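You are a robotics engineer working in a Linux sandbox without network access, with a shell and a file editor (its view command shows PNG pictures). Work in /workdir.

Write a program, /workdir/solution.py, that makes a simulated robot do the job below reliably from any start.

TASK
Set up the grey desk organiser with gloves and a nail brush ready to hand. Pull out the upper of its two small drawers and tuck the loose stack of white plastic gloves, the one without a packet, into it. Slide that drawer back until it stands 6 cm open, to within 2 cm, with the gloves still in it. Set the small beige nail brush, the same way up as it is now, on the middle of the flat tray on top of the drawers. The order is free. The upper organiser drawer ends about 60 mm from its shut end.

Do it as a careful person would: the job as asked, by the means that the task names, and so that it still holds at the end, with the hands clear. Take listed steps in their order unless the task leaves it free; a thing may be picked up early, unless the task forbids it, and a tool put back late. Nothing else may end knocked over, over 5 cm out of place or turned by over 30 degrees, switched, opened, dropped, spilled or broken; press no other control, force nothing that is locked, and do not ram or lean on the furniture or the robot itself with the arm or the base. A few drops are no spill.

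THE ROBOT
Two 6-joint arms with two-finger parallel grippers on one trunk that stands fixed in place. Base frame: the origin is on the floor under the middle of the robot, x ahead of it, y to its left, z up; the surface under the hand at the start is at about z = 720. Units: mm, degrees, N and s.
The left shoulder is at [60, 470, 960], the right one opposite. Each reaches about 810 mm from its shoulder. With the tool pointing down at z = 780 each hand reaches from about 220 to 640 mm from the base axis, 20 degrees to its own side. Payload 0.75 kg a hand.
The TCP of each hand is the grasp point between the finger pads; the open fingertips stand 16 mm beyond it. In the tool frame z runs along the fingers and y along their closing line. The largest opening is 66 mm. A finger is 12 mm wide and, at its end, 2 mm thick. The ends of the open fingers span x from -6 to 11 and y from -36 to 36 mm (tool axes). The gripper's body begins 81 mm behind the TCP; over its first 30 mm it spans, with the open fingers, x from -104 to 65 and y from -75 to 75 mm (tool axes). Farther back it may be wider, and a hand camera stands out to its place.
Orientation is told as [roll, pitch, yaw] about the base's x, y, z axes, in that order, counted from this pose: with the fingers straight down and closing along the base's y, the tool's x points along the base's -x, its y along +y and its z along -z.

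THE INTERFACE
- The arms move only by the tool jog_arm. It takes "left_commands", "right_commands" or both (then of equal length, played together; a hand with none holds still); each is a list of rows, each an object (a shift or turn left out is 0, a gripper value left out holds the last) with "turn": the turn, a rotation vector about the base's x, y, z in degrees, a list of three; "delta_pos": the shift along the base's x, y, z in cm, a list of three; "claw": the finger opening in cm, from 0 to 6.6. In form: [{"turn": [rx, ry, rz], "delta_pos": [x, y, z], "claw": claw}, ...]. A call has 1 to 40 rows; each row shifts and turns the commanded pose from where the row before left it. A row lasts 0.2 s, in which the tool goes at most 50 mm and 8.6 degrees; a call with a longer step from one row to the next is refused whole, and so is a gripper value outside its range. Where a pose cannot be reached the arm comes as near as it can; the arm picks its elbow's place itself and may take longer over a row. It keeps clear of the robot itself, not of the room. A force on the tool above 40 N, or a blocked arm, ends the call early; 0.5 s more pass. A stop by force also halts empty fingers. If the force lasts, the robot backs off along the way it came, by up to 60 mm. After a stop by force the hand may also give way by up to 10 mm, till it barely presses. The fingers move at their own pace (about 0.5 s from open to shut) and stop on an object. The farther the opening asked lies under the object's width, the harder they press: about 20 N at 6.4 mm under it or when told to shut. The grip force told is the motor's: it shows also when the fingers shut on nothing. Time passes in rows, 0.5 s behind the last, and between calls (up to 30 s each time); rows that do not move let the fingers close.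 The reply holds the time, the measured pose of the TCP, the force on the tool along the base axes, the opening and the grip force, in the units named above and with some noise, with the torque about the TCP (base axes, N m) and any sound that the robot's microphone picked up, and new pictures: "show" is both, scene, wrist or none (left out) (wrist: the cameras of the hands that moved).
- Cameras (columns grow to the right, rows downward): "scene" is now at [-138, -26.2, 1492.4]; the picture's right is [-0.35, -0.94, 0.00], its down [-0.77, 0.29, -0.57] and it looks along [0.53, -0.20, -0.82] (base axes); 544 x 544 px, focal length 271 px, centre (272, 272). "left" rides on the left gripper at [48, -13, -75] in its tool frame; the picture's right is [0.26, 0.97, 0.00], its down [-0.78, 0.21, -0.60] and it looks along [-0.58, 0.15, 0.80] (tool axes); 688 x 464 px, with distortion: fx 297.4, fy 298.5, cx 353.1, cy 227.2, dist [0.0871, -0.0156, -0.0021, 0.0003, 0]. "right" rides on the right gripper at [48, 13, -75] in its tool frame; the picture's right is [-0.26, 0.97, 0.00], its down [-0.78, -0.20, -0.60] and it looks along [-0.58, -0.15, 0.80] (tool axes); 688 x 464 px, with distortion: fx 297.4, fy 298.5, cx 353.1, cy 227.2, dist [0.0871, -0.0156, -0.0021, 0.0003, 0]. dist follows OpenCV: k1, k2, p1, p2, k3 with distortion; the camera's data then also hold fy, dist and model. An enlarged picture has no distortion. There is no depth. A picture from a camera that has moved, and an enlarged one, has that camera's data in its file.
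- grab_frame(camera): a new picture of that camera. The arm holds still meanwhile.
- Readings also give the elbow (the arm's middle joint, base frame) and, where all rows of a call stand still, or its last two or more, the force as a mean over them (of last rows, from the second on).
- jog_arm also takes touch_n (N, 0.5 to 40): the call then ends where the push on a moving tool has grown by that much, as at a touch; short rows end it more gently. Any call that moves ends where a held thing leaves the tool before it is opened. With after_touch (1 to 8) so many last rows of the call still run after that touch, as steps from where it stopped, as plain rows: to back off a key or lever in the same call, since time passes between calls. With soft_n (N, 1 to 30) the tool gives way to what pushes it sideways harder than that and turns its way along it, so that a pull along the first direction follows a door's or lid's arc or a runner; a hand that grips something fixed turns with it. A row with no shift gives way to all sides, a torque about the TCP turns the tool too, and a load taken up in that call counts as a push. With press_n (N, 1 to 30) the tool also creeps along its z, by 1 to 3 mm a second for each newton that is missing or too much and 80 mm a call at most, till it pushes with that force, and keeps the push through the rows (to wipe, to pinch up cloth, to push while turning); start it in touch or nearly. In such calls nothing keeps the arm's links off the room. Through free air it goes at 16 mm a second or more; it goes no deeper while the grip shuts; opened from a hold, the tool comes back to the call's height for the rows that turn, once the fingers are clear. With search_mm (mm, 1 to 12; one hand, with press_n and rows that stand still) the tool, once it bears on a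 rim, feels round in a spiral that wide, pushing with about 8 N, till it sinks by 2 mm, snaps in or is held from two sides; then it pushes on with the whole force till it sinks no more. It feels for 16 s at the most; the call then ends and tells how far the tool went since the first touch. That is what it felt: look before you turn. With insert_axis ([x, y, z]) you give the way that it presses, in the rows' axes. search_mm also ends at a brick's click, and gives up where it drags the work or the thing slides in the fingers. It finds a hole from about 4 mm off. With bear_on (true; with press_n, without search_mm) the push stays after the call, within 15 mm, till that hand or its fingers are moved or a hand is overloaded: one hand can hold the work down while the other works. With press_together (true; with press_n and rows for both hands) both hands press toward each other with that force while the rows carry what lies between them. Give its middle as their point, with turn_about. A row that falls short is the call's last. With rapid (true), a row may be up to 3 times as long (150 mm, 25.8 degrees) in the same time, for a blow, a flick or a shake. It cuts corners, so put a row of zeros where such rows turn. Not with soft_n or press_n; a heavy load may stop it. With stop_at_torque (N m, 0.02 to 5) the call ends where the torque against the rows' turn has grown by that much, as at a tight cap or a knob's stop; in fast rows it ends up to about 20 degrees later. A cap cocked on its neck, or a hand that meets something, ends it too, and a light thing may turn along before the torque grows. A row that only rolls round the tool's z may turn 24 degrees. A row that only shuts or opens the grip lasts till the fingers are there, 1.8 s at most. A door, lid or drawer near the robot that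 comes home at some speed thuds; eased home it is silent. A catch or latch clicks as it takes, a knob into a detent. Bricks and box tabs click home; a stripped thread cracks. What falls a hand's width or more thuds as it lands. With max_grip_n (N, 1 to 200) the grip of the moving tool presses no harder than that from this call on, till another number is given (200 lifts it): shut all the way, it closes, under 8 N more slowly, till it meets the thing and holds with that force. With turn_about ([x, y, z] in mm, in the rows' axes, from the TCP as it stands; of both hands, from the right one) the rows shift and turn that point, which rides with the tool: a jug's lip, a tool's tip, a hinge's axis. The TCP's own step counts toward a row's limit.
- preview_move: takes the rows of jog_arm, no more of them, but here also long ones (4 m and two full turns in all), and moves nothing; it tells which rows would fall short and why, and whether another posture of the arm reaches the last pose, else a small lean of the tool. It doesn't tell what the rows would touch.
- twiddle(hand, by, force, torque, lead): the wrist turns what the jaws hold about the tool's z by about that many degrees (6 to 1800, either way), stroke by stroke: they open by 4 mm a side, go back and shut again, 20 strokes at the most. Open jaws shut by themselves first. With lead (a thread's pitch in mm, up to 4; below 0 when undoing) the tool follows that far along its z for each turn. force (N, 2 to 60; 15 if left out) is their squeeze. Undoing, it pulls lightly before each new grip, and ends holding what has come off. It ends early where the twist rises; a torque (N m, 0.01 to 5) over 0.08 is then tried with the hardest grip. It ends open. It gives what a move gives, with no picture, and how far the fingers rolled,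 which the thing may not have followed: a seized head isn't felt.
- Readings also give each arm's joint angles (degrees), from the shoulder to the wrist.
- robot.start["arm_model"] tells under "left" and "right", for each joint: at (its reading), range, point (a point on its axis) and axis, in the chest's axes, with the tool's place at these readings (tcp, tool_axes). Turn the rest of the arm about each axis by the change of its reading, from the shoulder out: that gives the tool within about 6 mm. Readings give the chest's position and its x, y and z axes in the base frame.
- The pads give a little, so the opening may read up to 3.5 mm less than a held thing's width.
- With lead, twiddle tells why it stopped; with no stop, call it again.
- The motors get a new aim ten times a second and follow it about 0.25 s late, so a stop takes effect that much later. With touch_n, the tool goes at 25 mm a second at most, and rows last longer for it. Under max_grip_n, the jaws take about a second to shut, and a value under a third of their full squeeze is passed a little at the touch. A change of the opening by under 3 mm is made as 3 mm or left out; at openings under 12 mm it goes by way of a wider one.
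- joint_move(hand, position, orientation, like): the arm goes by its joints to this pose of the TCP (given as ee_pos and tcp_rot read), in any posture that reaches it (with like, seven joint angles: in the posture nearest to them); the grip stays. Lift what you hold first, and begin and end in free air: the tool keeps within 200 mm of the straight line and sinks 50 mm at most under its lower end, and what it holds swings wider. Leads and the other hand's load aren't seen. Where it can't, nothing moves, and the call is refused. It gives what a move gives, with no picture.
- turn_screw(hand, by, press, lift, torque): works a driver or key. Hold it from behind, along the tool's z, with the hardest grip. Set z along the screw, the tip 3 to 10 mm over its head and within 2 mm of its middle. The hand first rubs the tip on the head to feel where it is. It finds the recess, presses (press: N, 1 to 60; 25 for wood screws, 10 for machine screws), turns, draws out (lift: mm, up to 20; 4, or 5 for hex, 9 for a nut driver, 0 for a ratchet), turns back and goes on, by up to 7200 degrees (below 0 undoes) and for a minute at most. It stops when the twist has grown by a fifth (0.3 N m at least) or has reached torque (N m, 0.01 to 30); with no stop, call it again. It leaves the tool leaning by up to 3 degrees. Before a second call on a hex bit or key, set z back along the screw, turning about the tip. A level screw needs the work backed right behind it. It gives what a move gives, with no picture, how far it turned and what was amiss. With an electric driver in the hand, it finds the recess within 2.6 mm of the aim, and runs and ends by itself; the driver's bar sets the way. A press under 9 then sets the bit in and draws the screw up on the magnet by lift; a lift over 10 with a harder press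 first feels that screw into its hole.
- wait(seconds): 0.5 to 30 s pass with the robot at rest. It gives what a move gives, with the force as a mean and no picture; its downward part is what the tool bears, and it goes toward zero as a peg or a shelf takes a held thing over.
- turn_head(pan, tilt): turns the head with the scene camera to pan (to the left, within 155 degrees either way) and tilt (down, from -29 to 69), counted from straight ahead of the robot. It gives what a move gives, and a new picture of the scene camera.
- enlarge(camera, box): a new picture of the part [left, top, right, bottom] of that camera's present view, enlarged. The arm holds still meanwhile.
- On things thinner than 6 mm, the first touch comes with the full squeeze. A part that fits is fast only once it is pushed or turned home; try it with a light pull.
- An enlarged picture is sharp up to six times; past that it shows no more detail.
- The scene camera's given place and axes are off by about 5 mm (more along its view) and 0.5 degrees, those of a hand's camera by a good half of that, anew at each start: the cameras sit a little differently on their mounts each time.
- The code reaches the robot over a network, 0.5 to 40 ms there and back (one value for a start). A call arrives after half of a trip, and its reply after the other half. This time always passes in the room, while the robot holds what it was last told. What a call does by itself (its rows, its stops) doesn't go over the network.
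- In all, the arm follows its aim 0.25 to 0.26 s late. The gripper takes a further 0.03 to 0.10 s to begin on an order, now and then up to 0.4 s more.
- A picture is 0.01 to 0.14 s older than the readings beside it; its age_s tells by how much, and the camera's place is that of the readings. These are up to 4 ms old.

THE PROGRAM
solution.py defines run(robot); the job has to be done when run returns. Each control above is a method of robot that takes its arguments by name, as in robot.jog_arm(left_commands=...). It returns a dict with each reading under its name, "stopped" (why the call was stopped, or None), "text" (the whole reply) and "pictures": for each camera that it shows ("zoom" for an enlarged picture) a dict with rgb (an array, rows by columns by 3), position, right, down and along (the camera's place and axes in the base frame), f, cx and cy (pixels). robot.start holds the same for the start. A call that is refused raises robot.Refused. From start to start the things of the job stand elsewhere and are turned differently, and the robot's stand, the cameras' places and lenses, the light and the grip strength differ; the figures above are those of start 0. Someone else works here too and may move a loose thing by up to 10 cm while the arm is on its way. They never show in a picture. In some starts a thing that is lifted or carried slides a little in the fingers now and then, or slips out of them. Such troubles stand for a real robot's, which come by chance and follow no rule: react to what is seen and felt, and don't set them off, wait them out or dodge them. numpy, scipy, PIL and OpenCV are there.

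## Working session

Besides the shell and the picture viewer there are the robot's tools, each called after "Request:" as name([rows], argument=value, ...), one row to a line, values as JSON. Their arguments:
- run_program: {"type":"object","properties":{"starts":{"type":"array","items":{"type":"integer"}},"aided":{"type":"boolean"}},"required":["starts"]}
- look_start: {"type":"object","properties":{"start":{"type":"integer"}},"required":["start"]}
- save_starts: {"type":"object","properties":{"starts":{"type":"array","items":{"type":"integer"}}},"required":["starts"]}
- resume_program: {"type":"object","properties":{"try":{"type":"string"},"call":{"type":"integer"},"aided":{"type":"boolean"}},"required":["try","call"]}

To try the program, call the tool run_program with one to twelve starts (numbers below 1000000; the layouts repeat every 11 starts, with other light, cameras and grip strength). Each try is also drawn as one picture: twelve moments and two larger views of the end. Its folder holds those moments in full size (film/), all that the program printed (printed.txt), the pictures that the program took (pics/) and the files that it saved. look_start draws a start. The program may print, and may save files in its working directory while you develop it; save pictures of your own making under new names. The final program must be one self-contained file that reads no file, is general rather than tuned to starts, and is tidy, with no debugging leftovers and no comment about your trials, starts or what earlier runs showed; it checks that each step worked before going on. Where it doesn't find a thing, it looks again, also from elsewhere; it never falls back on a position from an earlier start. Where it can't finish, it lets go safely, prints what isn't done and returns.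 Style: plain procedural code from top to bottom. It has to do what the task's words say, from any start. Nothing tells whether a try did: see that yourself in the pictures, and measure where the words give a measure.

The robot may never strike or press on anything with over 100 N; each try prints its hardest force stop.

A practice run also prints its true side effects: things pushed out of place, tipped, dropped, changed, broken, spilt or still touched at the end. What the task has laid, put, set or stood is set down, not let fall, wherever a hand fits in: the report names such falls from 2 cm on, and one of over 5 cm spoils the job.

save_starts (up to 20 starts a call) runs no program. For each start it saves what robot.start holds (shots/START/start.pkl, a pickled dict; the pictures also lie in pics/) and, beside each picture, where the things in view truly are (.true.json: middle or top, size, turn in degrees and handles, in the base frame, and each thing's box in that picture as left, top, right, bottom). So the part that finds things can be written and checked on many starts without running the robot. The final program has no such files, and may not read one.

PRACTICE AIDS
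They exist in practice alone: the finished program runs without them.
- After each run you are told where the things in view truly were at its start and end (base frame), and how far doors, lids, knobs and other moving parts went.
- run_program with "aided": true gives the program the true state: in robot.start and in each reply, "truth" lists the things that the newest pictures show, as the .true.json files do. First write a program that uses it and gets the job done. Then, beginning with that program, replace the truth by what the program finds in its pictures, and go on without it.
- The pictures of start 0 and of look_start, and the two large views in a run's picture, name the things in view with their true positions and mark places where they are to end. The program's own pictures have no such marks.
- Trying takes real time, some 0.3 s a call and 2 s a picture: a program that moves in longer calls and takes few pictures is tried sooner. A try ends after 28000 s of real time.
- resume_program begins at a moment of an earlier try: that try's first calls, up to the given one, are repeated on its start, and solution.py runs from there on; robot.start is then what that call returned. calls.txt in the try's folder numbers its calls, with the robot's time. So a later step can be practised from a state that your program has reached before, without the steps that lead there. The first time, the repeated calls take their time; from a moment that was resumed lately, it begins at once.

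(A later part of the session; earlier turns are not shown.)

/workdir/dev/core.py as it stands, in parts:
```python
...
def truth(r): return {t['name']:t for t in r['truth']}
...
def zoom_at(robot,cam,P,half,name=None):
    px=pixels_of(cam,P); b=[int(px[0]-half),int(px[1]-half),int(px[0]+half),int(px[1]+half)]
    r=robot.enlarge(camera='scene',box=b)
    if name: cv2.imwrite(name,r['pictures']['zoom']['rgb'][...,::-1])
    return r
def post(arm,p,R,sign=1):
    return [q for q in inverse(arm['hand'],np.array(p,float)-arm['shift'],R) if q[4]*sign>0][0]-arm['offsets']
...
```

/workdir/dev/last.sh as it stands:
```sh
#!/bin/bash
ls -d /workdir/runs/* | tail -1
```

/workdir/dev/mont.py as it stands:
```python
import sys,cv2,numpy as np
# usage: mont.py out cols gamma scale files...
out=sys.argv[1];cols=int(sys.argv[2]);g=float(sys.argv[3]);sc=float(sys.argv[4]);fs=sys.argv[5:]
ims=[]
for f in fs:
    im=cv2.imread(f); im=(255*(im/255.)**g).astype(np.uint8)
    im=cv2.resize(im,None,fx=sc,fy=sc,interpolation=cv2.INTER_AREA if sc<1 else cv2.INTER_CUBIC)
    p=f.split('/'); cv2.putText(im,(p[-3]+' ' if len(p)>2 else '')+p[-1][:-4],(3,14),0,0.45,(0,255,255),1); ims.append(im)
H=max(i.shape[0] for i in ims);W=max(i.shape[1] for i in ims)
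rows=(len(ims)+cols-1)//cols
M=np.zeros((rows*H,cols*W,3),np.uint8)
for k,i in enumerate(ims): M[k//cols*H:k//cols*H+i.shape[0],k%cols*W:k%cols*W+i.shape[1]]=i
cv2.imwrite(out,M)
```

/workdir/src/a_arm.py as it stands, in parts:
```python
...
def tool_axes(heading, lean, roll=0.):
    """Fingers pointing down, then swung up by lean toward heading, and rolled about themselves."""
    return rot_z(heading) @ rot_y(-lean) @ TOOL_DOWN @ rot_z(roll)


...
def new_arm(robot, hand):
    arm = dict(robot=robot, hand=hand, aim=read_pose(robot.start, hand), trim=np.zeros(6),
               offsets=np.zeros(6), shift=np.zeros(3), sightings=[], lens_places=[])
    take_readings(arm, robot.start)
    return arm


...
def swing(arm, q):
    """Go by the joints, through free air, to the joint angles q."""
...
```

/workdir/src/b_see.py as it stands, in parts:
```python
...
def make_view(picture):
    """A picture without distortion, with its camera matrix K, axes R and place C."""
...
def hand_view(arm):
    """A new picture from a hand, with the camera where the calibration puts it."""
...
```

```bash
cd $(/workdir/dev/last.sh); cat out.txt; python ../../dev/mont.py /tmp/m.png 3 1 0.8 a?.png b?.png
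```

```text
260 -250 every row is in reach
240 -250 right hand would fall short: row 3 (row 3: the arm would meet the robot's body; short by 4.0 mm and 0.0 degrees; no clear posture reaches the last pose from here; it does with the tool turned by [-11.0, 11.0, 0.0] degrees about the base axes)
220 -250 right hand would fall short: row 3 (row 3: the arm would meet the robot's body; short by 24.0 mm and 0.0 degrees; no clear posture reaches the last pose from here; it does with the tool turned by [0.0, 15.0, 0.0] degrees about the base axes)
200 -250 right hand would fall short: row 3 (row 3: the arm would meet the robot's body; short by 43.0 mm and 0.0 degrees; no clear posture reaches the last pose from here; it does with the tool turned by [0.0, 30.0, 0.0] degrees about the base axes)
180 -250 right hand would fall short: row 2, 3 (row 2: the arm would meet the robot's body; short by 16.0 mm and 0.0 degrees; no clear posture reaches the last pose from here)
150 -250 right hand would fall short: row 2, 3 (row 2: the arm would meet the robot's body; short by 28.0 mm and 0.0 degrees; no clear posture reaches the last pose from here)
260 -100 every row is in reach
240 -100 right hand would fall short: row 3 (row 3: the arm would meet the robot's body; short by 4.0 mm and 0.0 degrees; no clear posture reaches the last pose from here; it does with the tool turned by [-11.0, 11.0, 0.0] degrees about the base axes)
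220 -100 right hand would fall short: row 3 (row 3: the arm would meet the robot's body; short by 24.0 mm and 0.0 degrees; no clear posture reaches the last pose from here; it does with the tool turned by [0.0, 15.0, 0.0] degrees about the base axes)
200 -100 right hand would fall short: row 3 (row 3: the arm would meet the robot's body; short by 44.0 mm and 0.0 degrees; no clear posture reaches the last pose from here; it does with the tool turned by [0.0, 30.0, 0.0] degrees about the base axes)
180 -100 right hand would fall short: row 2, 3 (row 2: the arm would meet the robot's body; short by 17.0 mm and 0.0 degrees; no clear posture reaches the last pose from here)
150 -100 right hand would fall short: row 2, 3 (row 2: the arm would meet the robot's body; short by 29.0 mm and 0.0 degrees; no clear posture reaches the last pose from here)
330 820 every row is in reach
330 800 right hand would fall short: row 3 (row 3: the arm would meet the robot's body; short by 53.0 mm and 0.0 degrees; no clear posture reaches the last pose from here; it does with the tool turned by [-6.0, 14.0, 0.0] degrees about the base axes)
300 820 right hand would fall short: row 3 (row 3: the arm would meet the robot's body; short by 30.0 mm and 0.0 degrees; no clear posture reaches the last pose from here; it does with the tool turned by [-6.0, 14.0, 0.0] degrees about the base axes)
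330 780 right hand would fall short: row 3 (row 3: the arm would meet the robot's body; short by 54.0 mm and 0.0 degrees; no clear posture reaches the last pose from here; it does with the tool turned by [-6.0, 14.0, 0.0] degrees about the base axes)
300 800 right hand would fall short: row 2, 3 (row 2: the arm would meet the robot's body; short by 19.0 mm and 0.0 degrees; no clear posture reaches the last pose from here; it does with the tool turned by [-6.0, 14.0, 0.0] degrees about the base axes)
270 820 right hand would fall short: row 3 (row 3: the arm would meet the robot's body; short by 58.0 mm and 0.0 degrees; no clear posture reaches the last pose from here)
   truth {'upper organise': ([545.0, -163.0, 789.0], 0.0), 'loose stack of': ([279.0, -293.0, 723.0], None), 'nail brush': ([415.0, 83.0, 737.0], 172.0), 'desk organiser': ([550.0, -251.0, 776.0], -90.0)}
   gloves {'centre': [279.0, -293.0, 723.0], 'top_z': 726.0, 'own_corners': [[222.0, -226.0, 722.0], [219.0, -359.0, 723.0], [359.0, -349.0, 723.0], [339.0, -218.0, 722.0]], 'lies_open': 1.0}
   truth {'upper organise': ([545.0, -163.0, 789.0], 0.0), 'loose stack of': ([279.0, -293.0, 723.0], None), 'nail brush': ([415.0, 83.0, 737.0], 172.0), 'desk organiser': ([550.0, -251.0, 776.0], -90.0)}
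   gloves {'centre': [279.0, -293.0, 723.0], 'top_z': 726.0, 'own_corners': [[222.0, -226.0, 722.0], [219.0, -359.0, 723.0], [359.0, -349.0, 723.0], [339.0, -218.0, 722.0]], 'lies_open': 1.0}
   truth {'upper organise': ([545.0, -163.0, 789.0], 0.0), 'loose stack of': ([279.0, -293.0, 723.0], None), 'nail brush': ([415.0, 83.0, 737.0], 172.0), 'desk organiser': ([550.0, -251.0, 776.0], -90.0)}
   gloves {'centre': [279.0, -293.0, 723.0], 'top_z': 726.0, 'own_corners': [[222.0, -226.0, 722.0], [219.0, -359.0, 723.0], [359.0, -349.0, 723.0], [339.0, -218.0, 722.0]], 'lies_open': 1.0}
 l tip [407.5 100.6 775.4] z [ 51. -48. -72.] q [  48.   31.  118. -165.   13.  172.] F [  7.4  -9.8 -10.8] w 66.0 
```

View /tmp/m.png

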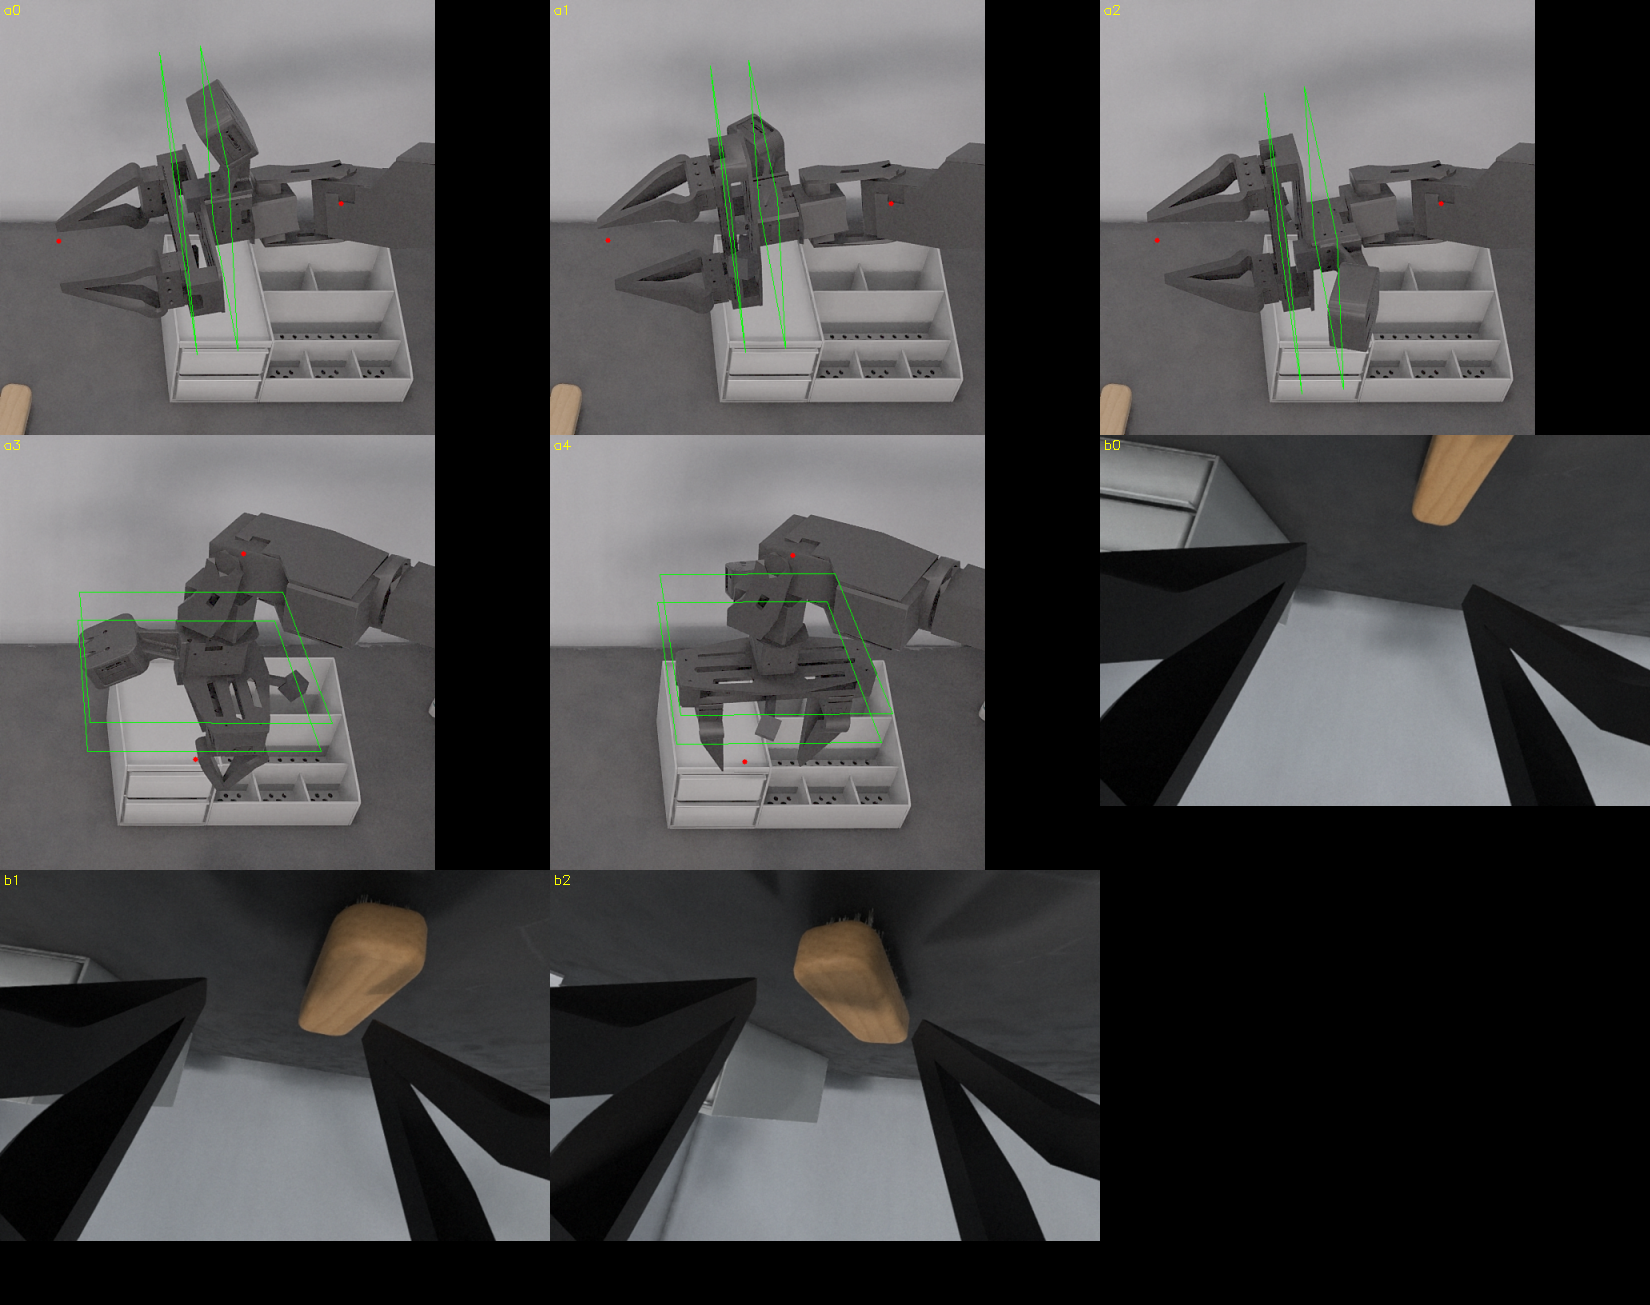

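```bash
cd /workdir; cat > solution.py <<'E'
import sys; sys.path.insert(0,'/workdir/dev')
from core import *
def run(robot):
  with open('out.txt','w') as f, contextlib.redirect_stdout(f):
    arms={h:new_arm(robot,h) for h in HANDS}
    for h,a in arms.items(): swing(a,post(a,[190,-SIDE[h]*490,1080],tool_axes(0,0)))
    r=robot.turn_head(pan=0,tilt=50); cam=make_view(r['pictures']['scene']); T=truth(r); T0=truth(robot.start); T0.update(T)
    D={'truth':T0,'scene':r['pictures']['scene']}
    for n,mm in(('desk organiser',260),('nail brush',130),('loose stack of plastic gloves',170),('packet of large gloves',170)):
        if n in T0:
            c=np.array(T0[n]['centre']); half=mm*cam['K'][0,0]/((c-cam['C'])@cam['R'][:,2])
            try: D[n]=zoom_at(robot,cam,c,half)['pictures']['zoom']
            except robot.Refused as e: print(n,e)
    D['wrist']=[]
    a=arms['right']
    for y in(-470,-250):
        swing(a,post(a,[330,y,930],tool_axes(150,5))); v=hand_view(a); D['wrist'].append({k:x for k,x in v.items()})
    pickle.dump(D,open('D.pkl','wb'))
E
```

```text
(no output)
```

Request:
run_program(starts=[22,23,24,25,26,27,28,29,30,31,32], aided=true)

```text
start 22: the program ran to its end; ended at 11 s after 12 calls; force stops 0; side effects: none; picture: runs/018_start22/film.png
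truly, at the start (base frame, mm): upper organiser drawer middle [545.0, -163.0, 789.0], slid to 0.0 (shut 0.0, open 145.0); loose stack of plastic gloves middle [279.0, -293.0, 723.0], its own corners [[222.0, -226.0, 722.0], [220.0, -359.0, 723.0], [359.0, -349.0, 723.0], [339.0, -218.0, 722.0]], 100% lying open; nail brush middle [415.0, 83.0, 737.0], turned 172.0 degrees; top tray of the organiser top [550.0, -163.0, 826.0], turned -90.0 degrees; desk organiser middle [550.0, -251.0, 776.0], turned -90.0 degrees; lower organiser drawer middle [545.0, -163.0, 739.0], slid to 0.0 (shut 0.0, open 145.0)
truly, at the end (base frame, mm): upper organiser drawer middle [545.0, -163.0, 789.0], slid to 0.0 (shut 0.0, open 145.0); loose stack of plastic gloves middle [279.0, -293.0, 723.0], its own corners [[222.0, -226.0, 722.0], [220.0, -359.0, 723.0], [359.0, -349.0, 723.0], [339.0, -218.0, 722.0]], 100% lying open; nail brush middle [415.0, 83.0, 737.0], turned 172.0 degrees; top tray of the organiser top [550.0, -163.0, 826.0], turned -90.0 degrees; desk organiser middle [550.0, -251.0, 776.0], turned -90.0 degrees; lower organiser drawer middle [545.0, -163.0, 739.0], slid to 0.0 (shut 0.0, open 145.0)
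truly, parts that move: upper organiser drawer slides from 0 (shut) to 145 (open) mm: 0 at the start, 0 to 0 on the way, 0 at the end; lower organiser drawer slides from 0 (shut) to 145 (open) mm: 0 at the start, 0 to 0 on the way, 0 at the end

start 23: the program ran to its end; ended at 12 s after 11 calls; force stops 0; side effects: none; picture: runs/018_start23/film.png
truly, at the start (base frame, mm): upper organiser drawer middle [642.0, 138.0, 789.0], slid to 0.0 (shut 0.0, open 145.0); loose stack of plastic gloves middle [329.0, -143.0, 723.0], its own corners [[272.0, -76.0, 722.0], [270.0, -209.0, 723.0], [409.0, -199.0, 723.0], [389.0, -68.0, 722.0]], 100% lying open; nail brush middle [365.0, 195.0, 737.0], turned -160.0 degrees; top tray of the organiser top [647.0, 138.0, 826.0], turned -90.0 degrees
truly, at the end (base frame, mm): upper organiser drawer middle [642.0, 138.0, 789.0], slid to 0.0 (shut 0.0, open 145.0); loose stack of plastic gloves middle [329.0, -143.0, 723.0], its own corners [[272.0, -76.0, 722.0], [270.0, -209.0, 723.0], [409.0, -199.0, 723.0], [389.0, -68.0, 722.0]], 100% lying open; nail brush middle [365.0, 195.0, 737.0], turned -160.0 degrees; top tray of the organiser top [647.0, 138.0, 826.0], turned -90.0 degrees; marker pen middle [653.0, -470.0, 729.0], turned -87.0 degrees
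truly, parts that move: upper organiser drawer slides from 0 (shut) to 145 (open) mm: 0 at the start, 0 to 0 on the way, 0 at the end

start 24: the program ran to its end; ended at 12 s after 11 calls; force stops 0; side effects: none; picture: runs/018_start24/film.png
truly, at the start (base frame, mm): upper organiser drawer middle [595.0, -122.0, 789.0], slid to 0.0 (shut 0.0, open 145.0); loose stack of plastic gloves middle [329.0, -293.0, 723.0], its own corners [[272.0, -226.0, 722.0], [269.0, -359.0, 723.0], [409.0, -349.0, 723.0], [389.0, -218.0, 722.0]], 100% lying open; nail brush middle [327.0, -42.0, 737.0], turned 59.0 degrees; top tray of the organiser top [600.0, -122.0, 826.0], turned -90.0 degrees
truly, at the end (base frame, mm): upper organiser drawer middle [595.0, -122.0, 789.0], slid to 0.0 (shut 0.0, open 145.0); loose stack of plastic gloves middle [329.0, -293.0, 723.0], its own corners [[272.0, -226.0, 722.0], [269.0, -359.0, 723.0], [409.0, -349.0, 723.0], [389.0, -218.0, 722.0]], 100% lying open; nail brush middle [327.0, -42.0, 737.0], turned 59.0 degrees; top tray of the organiser top [600.0, -122.0, 826.0], turned -90.0 degrees; desk organiser middle [600.0, -210.0, 776.0], turned -90.0 degrees; lower organiser drawer middle [595.0, -122.0, 739.0], slid to 0.0 (shut 0.0, open 145.0)
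truly, parts that move: upper organiser drawer slides from 0 (shut) to 145 (open) mm: 0 at the start, 0 to 0 on the way, 0 at the end; lower organiser drawer slides from 0 (shut) to 145 (open) mm: 0 at the start, 0 to 0 on the way, 0 at the end

start 25: the program ran to its end; ended at 11 s after 13 calls; force stops 0; side effects: none; picture: runs/018_start25/film.png
truly, at the start (base frame, mm): upper organiser drawer middle [545.0, -15.0, 789.0], slid to 0.0 (shut 0.0, open 145.0); loose stack of plastic gloves middle [279.0, -393.0, 723.0], its own corners [[222.0, -326.0, 722.0], [220.0, -459.0, 723.0], [359.0, -449.0, 723.0], [339.0, -318.0, 722.0]], 100% lying open; nail brush middle [245.0, 206.0, 737.0], turned -19.0 degrees; top tray of the organiser top [550.0, -15.0, 826.0], turned -90.0 degrees; lower organiser drawer middle [545.0, -15.0, 739.0], slid to 0.0 (shut 0.0, open 145.0); desk organiser middle [550.0, -103.0, 776.0], turned -90.0 degrees; packet of large gloves middle [461.0, 292.0, 723.0], its own corners [[347.0, 200.0, 721.0], [463.0, 205.0, 720.0], [463.0, 380.0, 720.0], [349.0, 384.0, 726.0]], 75% lying open
truly, at the end (base frame, mm): upper organiser drawer middle [545.0, -15.0, 789.0], slid to 0.0 (shut 0.0, open 145.0); loose stack of plastic gloves middle [279.0, -393.0, 723.0], its own corners [[222.0, -326.0, 722.0], [220.0, -459.0, 723.0], [359.0, -449.0, 723.0], [339.0, -318.0, 722.0]], 100% lying open; nail brush middle [245.0, 206.0, 737.0], turned -19.0 degrees; top tray of the organiser top [550.0, -15.0, 826.0], turned -90.0 degrees; desk organiser middle [550.0, -103.0, 776.0], turned -90.0 degrees; lower organiser drawer middle [545.0, -15.0, 739.0], slid to 0.0 (shut 0.0, open 145.0)
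truly, parts that move: upper organiser drawer slides from 0 (shut) to 145 (open) mm: 0 at the start, 0 to 0 on the way, 0 at the end; lower organiser drawer slides from 0 (shut) to 145 (open) mm: 0 at the start, 0 to 0 on the way, 0 at the end

start 26: the program ran to its end; ended at 11 s after 13 calls; force stops 0; side effects: none; picture: runs/018_start26/film.png
truly, at the start (base frame, mm): upper organiser drawer middle [545.0, -211.0, 789.0], slid to 0.0 (shut 0.0, open 145.0); loose stack of plastic gloves middle [279.0, -393.0, 723.0], its own corners [[222.0, -326.0, 722.0], [220.0, -459.0, 723.0], [359.0, -449.0, 723.0], [339.0, -318.0, 722.0]], 100% lying open; nail brush middle [474.0, -49.0, 737.0], turned 95.0 degrees; top tray of the organiser top [550.0, -211.0, 826.0], turned -90.0 degrees; desk organiser middle [550.0, -299.0, 776.0], turned -90.0 degrees; packet of large gloves middle [461.0, 292.0, 723.0], its own corners [[347.0, 200.0, 721.0], [463.0, 205.0, 720.0], [463.0, 380.0, 720.0], [349.0, 384.0, 726.0]], 75% lying open; lower organiser drawer middle [545.0, -211.0, 739.0], slid to 0.0 (shut 0.0, open 145.0)
truly, at the end (base frame, mm): upper organiser drawer middle [545.0, -211.0, 789.0], slid to 0.0 (shut 0.0, open 145.0); loose stack of plastic gloves middle [279.0, -393.0, 723.0], its own corners [[222.0, -326.0, 722.0], [220.0, -459.0, 723.0], [359.0, -449.0, 723.0], [339.0, -318.0, 722.0]], 100% lying open; nail brush middle [474.0, -49.0, 737.0], turned 95.0 degrees; top tray of the organiser top [550.0, -211.0, 826.0], turned -90.0 degrees; desk organiser middle [550.0, -299.0, 776.0], turned -90.0 degrees; lower organiser drawer middle [545.0, -211.0, 739.0], slid to 0.0 (shut 0.0, open 145.0)
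truly, parts that move: upper organiser drawer slides from 0 (shut) to 145 (open) mm: 0 at the start, 0 to 0 on the way, 0 at the end; lower organiser drawer slides from 0 (shut) to 145 (open) mm: 0 at the start, 0 to 0 on the way, 0 at the end

start 27: the program ran to its end; ended at 11 s after 12 calls; force stops 0; side effects: none; picture: runs/018_start27/film.png
truly, at the start (base frame, mm): upper organiser drawer middle [595.0, -189.0, 789.0], slid to 0.0 (shut 0.0, open 145.0); loose stack of plastic gloves middle [329.0, -393.0, 723.0], its own corners [[272.0, -326.0, 722.0], [270.0, -459.0, 723.0], [409.0, -449.0, 723.0], [389.0, -318.0, 722.0]], 100% lying open; nail brush middle [456.0, 75.0, 737.0], turned -81.0 degrees; top tray of the organiser top [600.0, -189.0, 826.0], turned -90.0 degrees; desk organiser middle [600.0, -277.0, 776.0], turned -90.0 degrees; lower organiser drawer middle [595.0, -189.0, 739.0], slid to 0.0 (shut 0.0, open 145.0)
truly, at the end (base frame, mm): upper organiser drawer middle [595.0, -189.0, 789.0], slid to 0.0 (shut 0.0, open 145.0); loose stack of plastic gloves middle [329.0, -393.0, 723.0], its own corners [[272.0, -326.0, 722.0], [270.0, -459.0, 723.0], [409.0, -449.0, 723.0], [389.0, -318.0, 722.0]], 100% lying open; nail brush middle [456.0, 75.0, 737.0], turned -81.0 degrees; top tray of the organiser top [600.0, -189.0, 826.0], turned -90.0 degrees; desk organiser middle [600.0, -277.0, 776.0], turned -90.0 degrees; lower organiser drawer middle [595.0, -189.0, 739.0], slid to 0.0 (shut 0.0, open 145.0)
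truly, parts that move: upper organiser drawer slides from 0 (shut) to 145 (open) mm: 0 at the start, 0 to 0 on the way, 0 at the end; lower organiser drawer slides from 0 (shut) to 145 (open) mm: 0 at the start, 0 to 0 on the way, 0 at the end

start 28: the program ran to its end; ended at 10 s after 11 calls; force stops 0; side effects: none; picture: runs/018_start28/film.png
truly, at the start (base frame, mm): upper organiser drawer middle [578.0, -525.0, 789.0], slid to 0.0 (shut 0.0, open 145.0); nail brush middle [426.0, -303.0, 737.0], turned 138.0 degrees; top tray of the organiser top [582.0, -528.0, 826.0], turned -135.0 degrees; desk organiser middle [520.0, -590.0, 776.0], turned -135.0 degrees; lower organiser drawer middle [578.0, -525.0, 739.0], slid to 0.0 (shut 0.0, open 145.0)
truly, at the end (base frame, mm): upper organiser drawer middle [578.0, -525.0, 789.0], slid to 0.0 (shut 0.0, open 145.0); loose stack of plastic gloves middle [132.0, -475.0, 723.0], its own corners [[139.0, -388.0, 722.0], [43.0, -479.0, 723.0], [149.0, -571.0, 723.0], [227.0, -465.0, 722.0]], 100% lying open; nail brush middle [426.0, -303.0, 737.0], turned 138.0 degrees; top tray of the organiser top [582.0, -528.0, 826.0], turned -135.0 degrees; lower organiser drawer middle [578.0, -525.0, 739.0], slid to 0.0 (shut 0.0, open 145.0); desk organiser middle [520.0, -590.0, 776.0], turned -135.0 degrees
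truly, parts that move: upper organiser drawer slides from 0 (shut) to 145 (open) mm: 0 at the start, 0 to 0 on the way, 0 at the end; lower organiser drawer slides from 0 (shut) to 145 (open) mm: 0 at the start, 0 to 0 on the way, 0 at the end

start 29: the program ran to its end; ended at 11 s after 12 calls; force stops 0; side effects: none; picture: runs/018_start29/film.png
truly, at the start (base frame, mm): upper organiser drawer middle [651.0, 138.0, 789.0], slid to 0.0 (shut 0.0, open 145.0); loose stack of plastic gloves middle [329.0, -143.0, 723.0], its own corners [[272.0, -76.0, 722.0], [270.0, -209.0, 723.0], [409.0, -199.0, 723.0], [389.0, -68.0, 722.0]], 100% lying open; nail brush middle [581.0, 253.0, 737.0], turned 22.0 degrees; top tray of the organiser top [656.0, 138.0, 826.0], turned -90.0 degrees; desk organiser middle [656.0, 50.0, 776.0], turned -90.0 degrees
truly, at the end (base frame, mm): upper organiser drawer middle [651.0, 138.0, 789.0], slid to 0.0 (shut 0.0, open 145.0); loose stack of plastic gloves middle [329.0, -143.0, 723.0], its own corners [[272.0, -76.0, 722.0], [270.0, -209.0, 723.0], [409.0, -199.0, 723.0], [389.0, -68.0, 722.0]], 100% lying open; nail brush middle [581.0, 253.0, 737.0], turned 22.0 degrees; top tray of the organiser top [656.0, 138.0, 826.0], turned -90.0 degrees; marker pen middle [653.0, -470.0, 729.0], turned -87.0 degrees
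truly, parts that move: upper organiser drawer slides from 0 (shut) to 145 (open) mm: 0 at the start, 0 to 0 on the way, 0 at the end

start 30: the program ran to its end; ended at 11 s after 12 calls; force stops 0; side effects: none; picture: runs/018_start30/film.png
truly, at the start (base frame, mm): upper organiser drawer middle [545.0, -139.0, 789.0], slid to 0.0 (shut 0.0, open 145.0); loose stack of plastic gloves middle [279.0, -343.0, 723.0], its own corners [[222.0, -276.0, 722.0], [219.0, -409.0, 723.0], [359.0, -399.0, 723.0], [339.0, -268.0, 722.0]], 100% lying open; upper drawer top [546.0, -139.0, 778.0], turned -90.0 degrees; nail brush middle [275.0, -73.0, 737.0], turned -4.0 degrees; top tray of the organiser top [550.0, -139.0, 826.0], turned -90.0 degrees; lower organiser drawer middle [545.0, -139.0, 739.0], slid to 0.0 (shut 0.0, open 145.0); desk organiser middle [550.0, -227.0, 776.0], turned -90.0 degrees
truly, at the end (base frame, mm): upper organiser drawer middle [545.0, -139.0, 789.0], slid to 0.0 (shut 0.0, open 145.0); loose stack of plastic gloves middle [279.0, -343.0, 723.0], its own corners [[222.0, -276.0, 722.0], [219.0, -409.0, 723.0], [359.0, -399.0, 723.0], [339.0, -268.0, 722.0]], 100% lying open; nail brush middle [275.0, -73.0, 737.0], turned -4.0 degrees; top tray of the organiser top [550.0, -139.0, 826.0], turned -90.0 degrees; desk organiser middle [550.0, -227.0, 776.0], turned -90.0 degrees; lower organiser drawer middle [545.0, -139.0, 739.0], slid to 0.0 (shut 0.0, open 145.0)
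truly, parts that move: upper organiser drawer slides from 0 (shut) to 145 (open) mm: 0 at the start, 0 to 0 on the way, 0 at the end; lower organiser drawer slides from 0 (shut) to 145 (open) mm: 0 at the start, 0 to 0 on the way, 0 at the end

start 31: the program ran to its end; ended at 12 s after 13 calls; force stops 0; side effects: none; picture: runs/018_start31/film.png
truly, at the start (base frame, mm): upper organiser drawer middle [545.0, 44.0, 789.0], slid to 0.0 (shut 0.0, open 145.0); loose stack of plastic gloves middle [279.0, -293.0, 723.0], its own corners [[222.0, -226.0, 722.0], [219.0, -359.0, 723.0], [359.0, -349.0, 723.0], [339.0, -218.0, 722.0]], 100% lying open; nail brush middle [269.0, 247.0, 737.0], turned 175.0 degrees; top tray of the organiser top [550.0, 44.0, 826.0], turned -90.0 degrees; desk organiser middle [550.0, -44.0, 776.0], turned -90.0 degrees; lower organiser drawer middle [545.0, 44.0, 739.0], slid to 0.0 (shut 0.0, open 145.0); packet of large gloves middle [461.0, 392.0, 723.0], its own corners [[348.0, 299.0, 721.0], [463.0, 305.0, 720.0], [463.0, 480.0, 720.0], [349.0, 484.0, 726.0]], 75% lying open
truly, at the end (base frame, mm): upper organiser drawer middle [545.0, 44.0, 789.0], slid to 0.0 (shut 0.0, open 145.0); loose stack of plastic gloves middle [279.0, -293.0, 723.0], its own corners [[222.0, -226.0, 722.0], [219.0, -359.0, 723.0], [359.0, -349.0, 723.0], [339.0, -218.0, 722.0]], 100% lying open; nail brush middle [269.0, 247.0, 737.0], turned 175.0 degrees; top tray of the organiser top [550.0, 44.0, 826.0], turned -90.0 degrees; desk organiser middle [550.0, -44.0, 776.0], turned -90.0 degrees; lower organiser drawer middle [545.0, 44.0, 739.0], slid to 0.0 (shut 0.0, open 145.0)
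truly, parts that move: upper organiser drawer slides from 0 (shut) to 145 (open) mm: 0 at the start, 0 to 0 on the way, 0 at the end; lower organiser drawer slides from 0 (shut) to 145 (open) mm: 0 at the start, 0 to 0 on the way, 0 at the end

start 32: the program ran to its end; ended at 11 s after 12 calls; force stops 0; side effects: none; picture: runs/018_start32/film.png
truly, at the start (base frame, mm): upper organiser drawer middle [545.0, -17.0, 789.0], slid to 0.0 (shut 0.0, open 145.0); loose stack of plastic gloves middle [279.0, -343.0, 723.0], its own corners [[222.0, -276.0, 722.0], [219.0, -409.0, 723.0], [359.0, -399.0, 723.0], [339.0, -268.0, 722.0]], 100% lying open; nail brush middle [240.0, 20.0, 737.0], turned 154.0 degrees; top tray of the organiser top [550.0, -17.0, 826.0], turned -90.0 degrees; desk organiser middle [550.0, -105.0, 776.0], turned -90.0 degrees; lower organiser drawer middle [545.0, -17.0, 739.0], slid to 0.0 (shut 0.0, open 145.0)
truly, at the end (base frame, mm): upper organiser drawer middle [545.0, -17.0, 789.0], slid to 0.0 (shut 0.0, open 145.0); loose stack of plastic gloves middle [279.0, -343.0, 723.0], its own corners [[222.0, -276.0, 722.0], [219.0, -409.0, 723.0], [359.0, -399.0, 723.0], [339.0, -268.0, 722.0]], 100% lying open; nail brush middle [240.0, 20.0, 737.0], turned 154.0 degrees; top tray of the organiser top [550.0, -17.0, 826.0], turned -90.0 degrees; desk organiser middle [550.0, -105.0, 776.0], turned -90.0 degrees; lower organiser drawer middle [545.0, -17.0, 739.0], slid to 0.0 (shut 0.0, open 145.0)
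truly, parts that move: upper organiser drawer slides from 0 (shut) to 145 (open) mm: 0 at the start, 0 to 0 on the way, 0 at the end; lower organiser drawer slides from 0 (shut) to 145 (open) mm: 0 at the start, 0 to 0 on the way, 0 at the end
```

```bash
cd /workdir; python - <<'E'
import pickle,cv2,numpy as np
ims=[]
for s in range(22,33):
    D=pickle.load(open(f'runs/018_start{s}/D.pkl','rb')); im=D['scene']['rgb'][100:400,:,::-1].copy(); cv2.putText(im,str(s),(3,14),0,.5,(0,255,255)); ims.append(im)
D=pickle.load(open('runs/018_start28/D.pkl','rb')); ims.append(cv2.resize(D['wrist'][0]['rgb'][...,::-1],(544,367))[:300])
cv2.imwrite('/tmp/m.png',np.vstack([np.hstack(ims[i:i+3]) for i in range(0,12,3)]))
E
```

```text
(no output)
```

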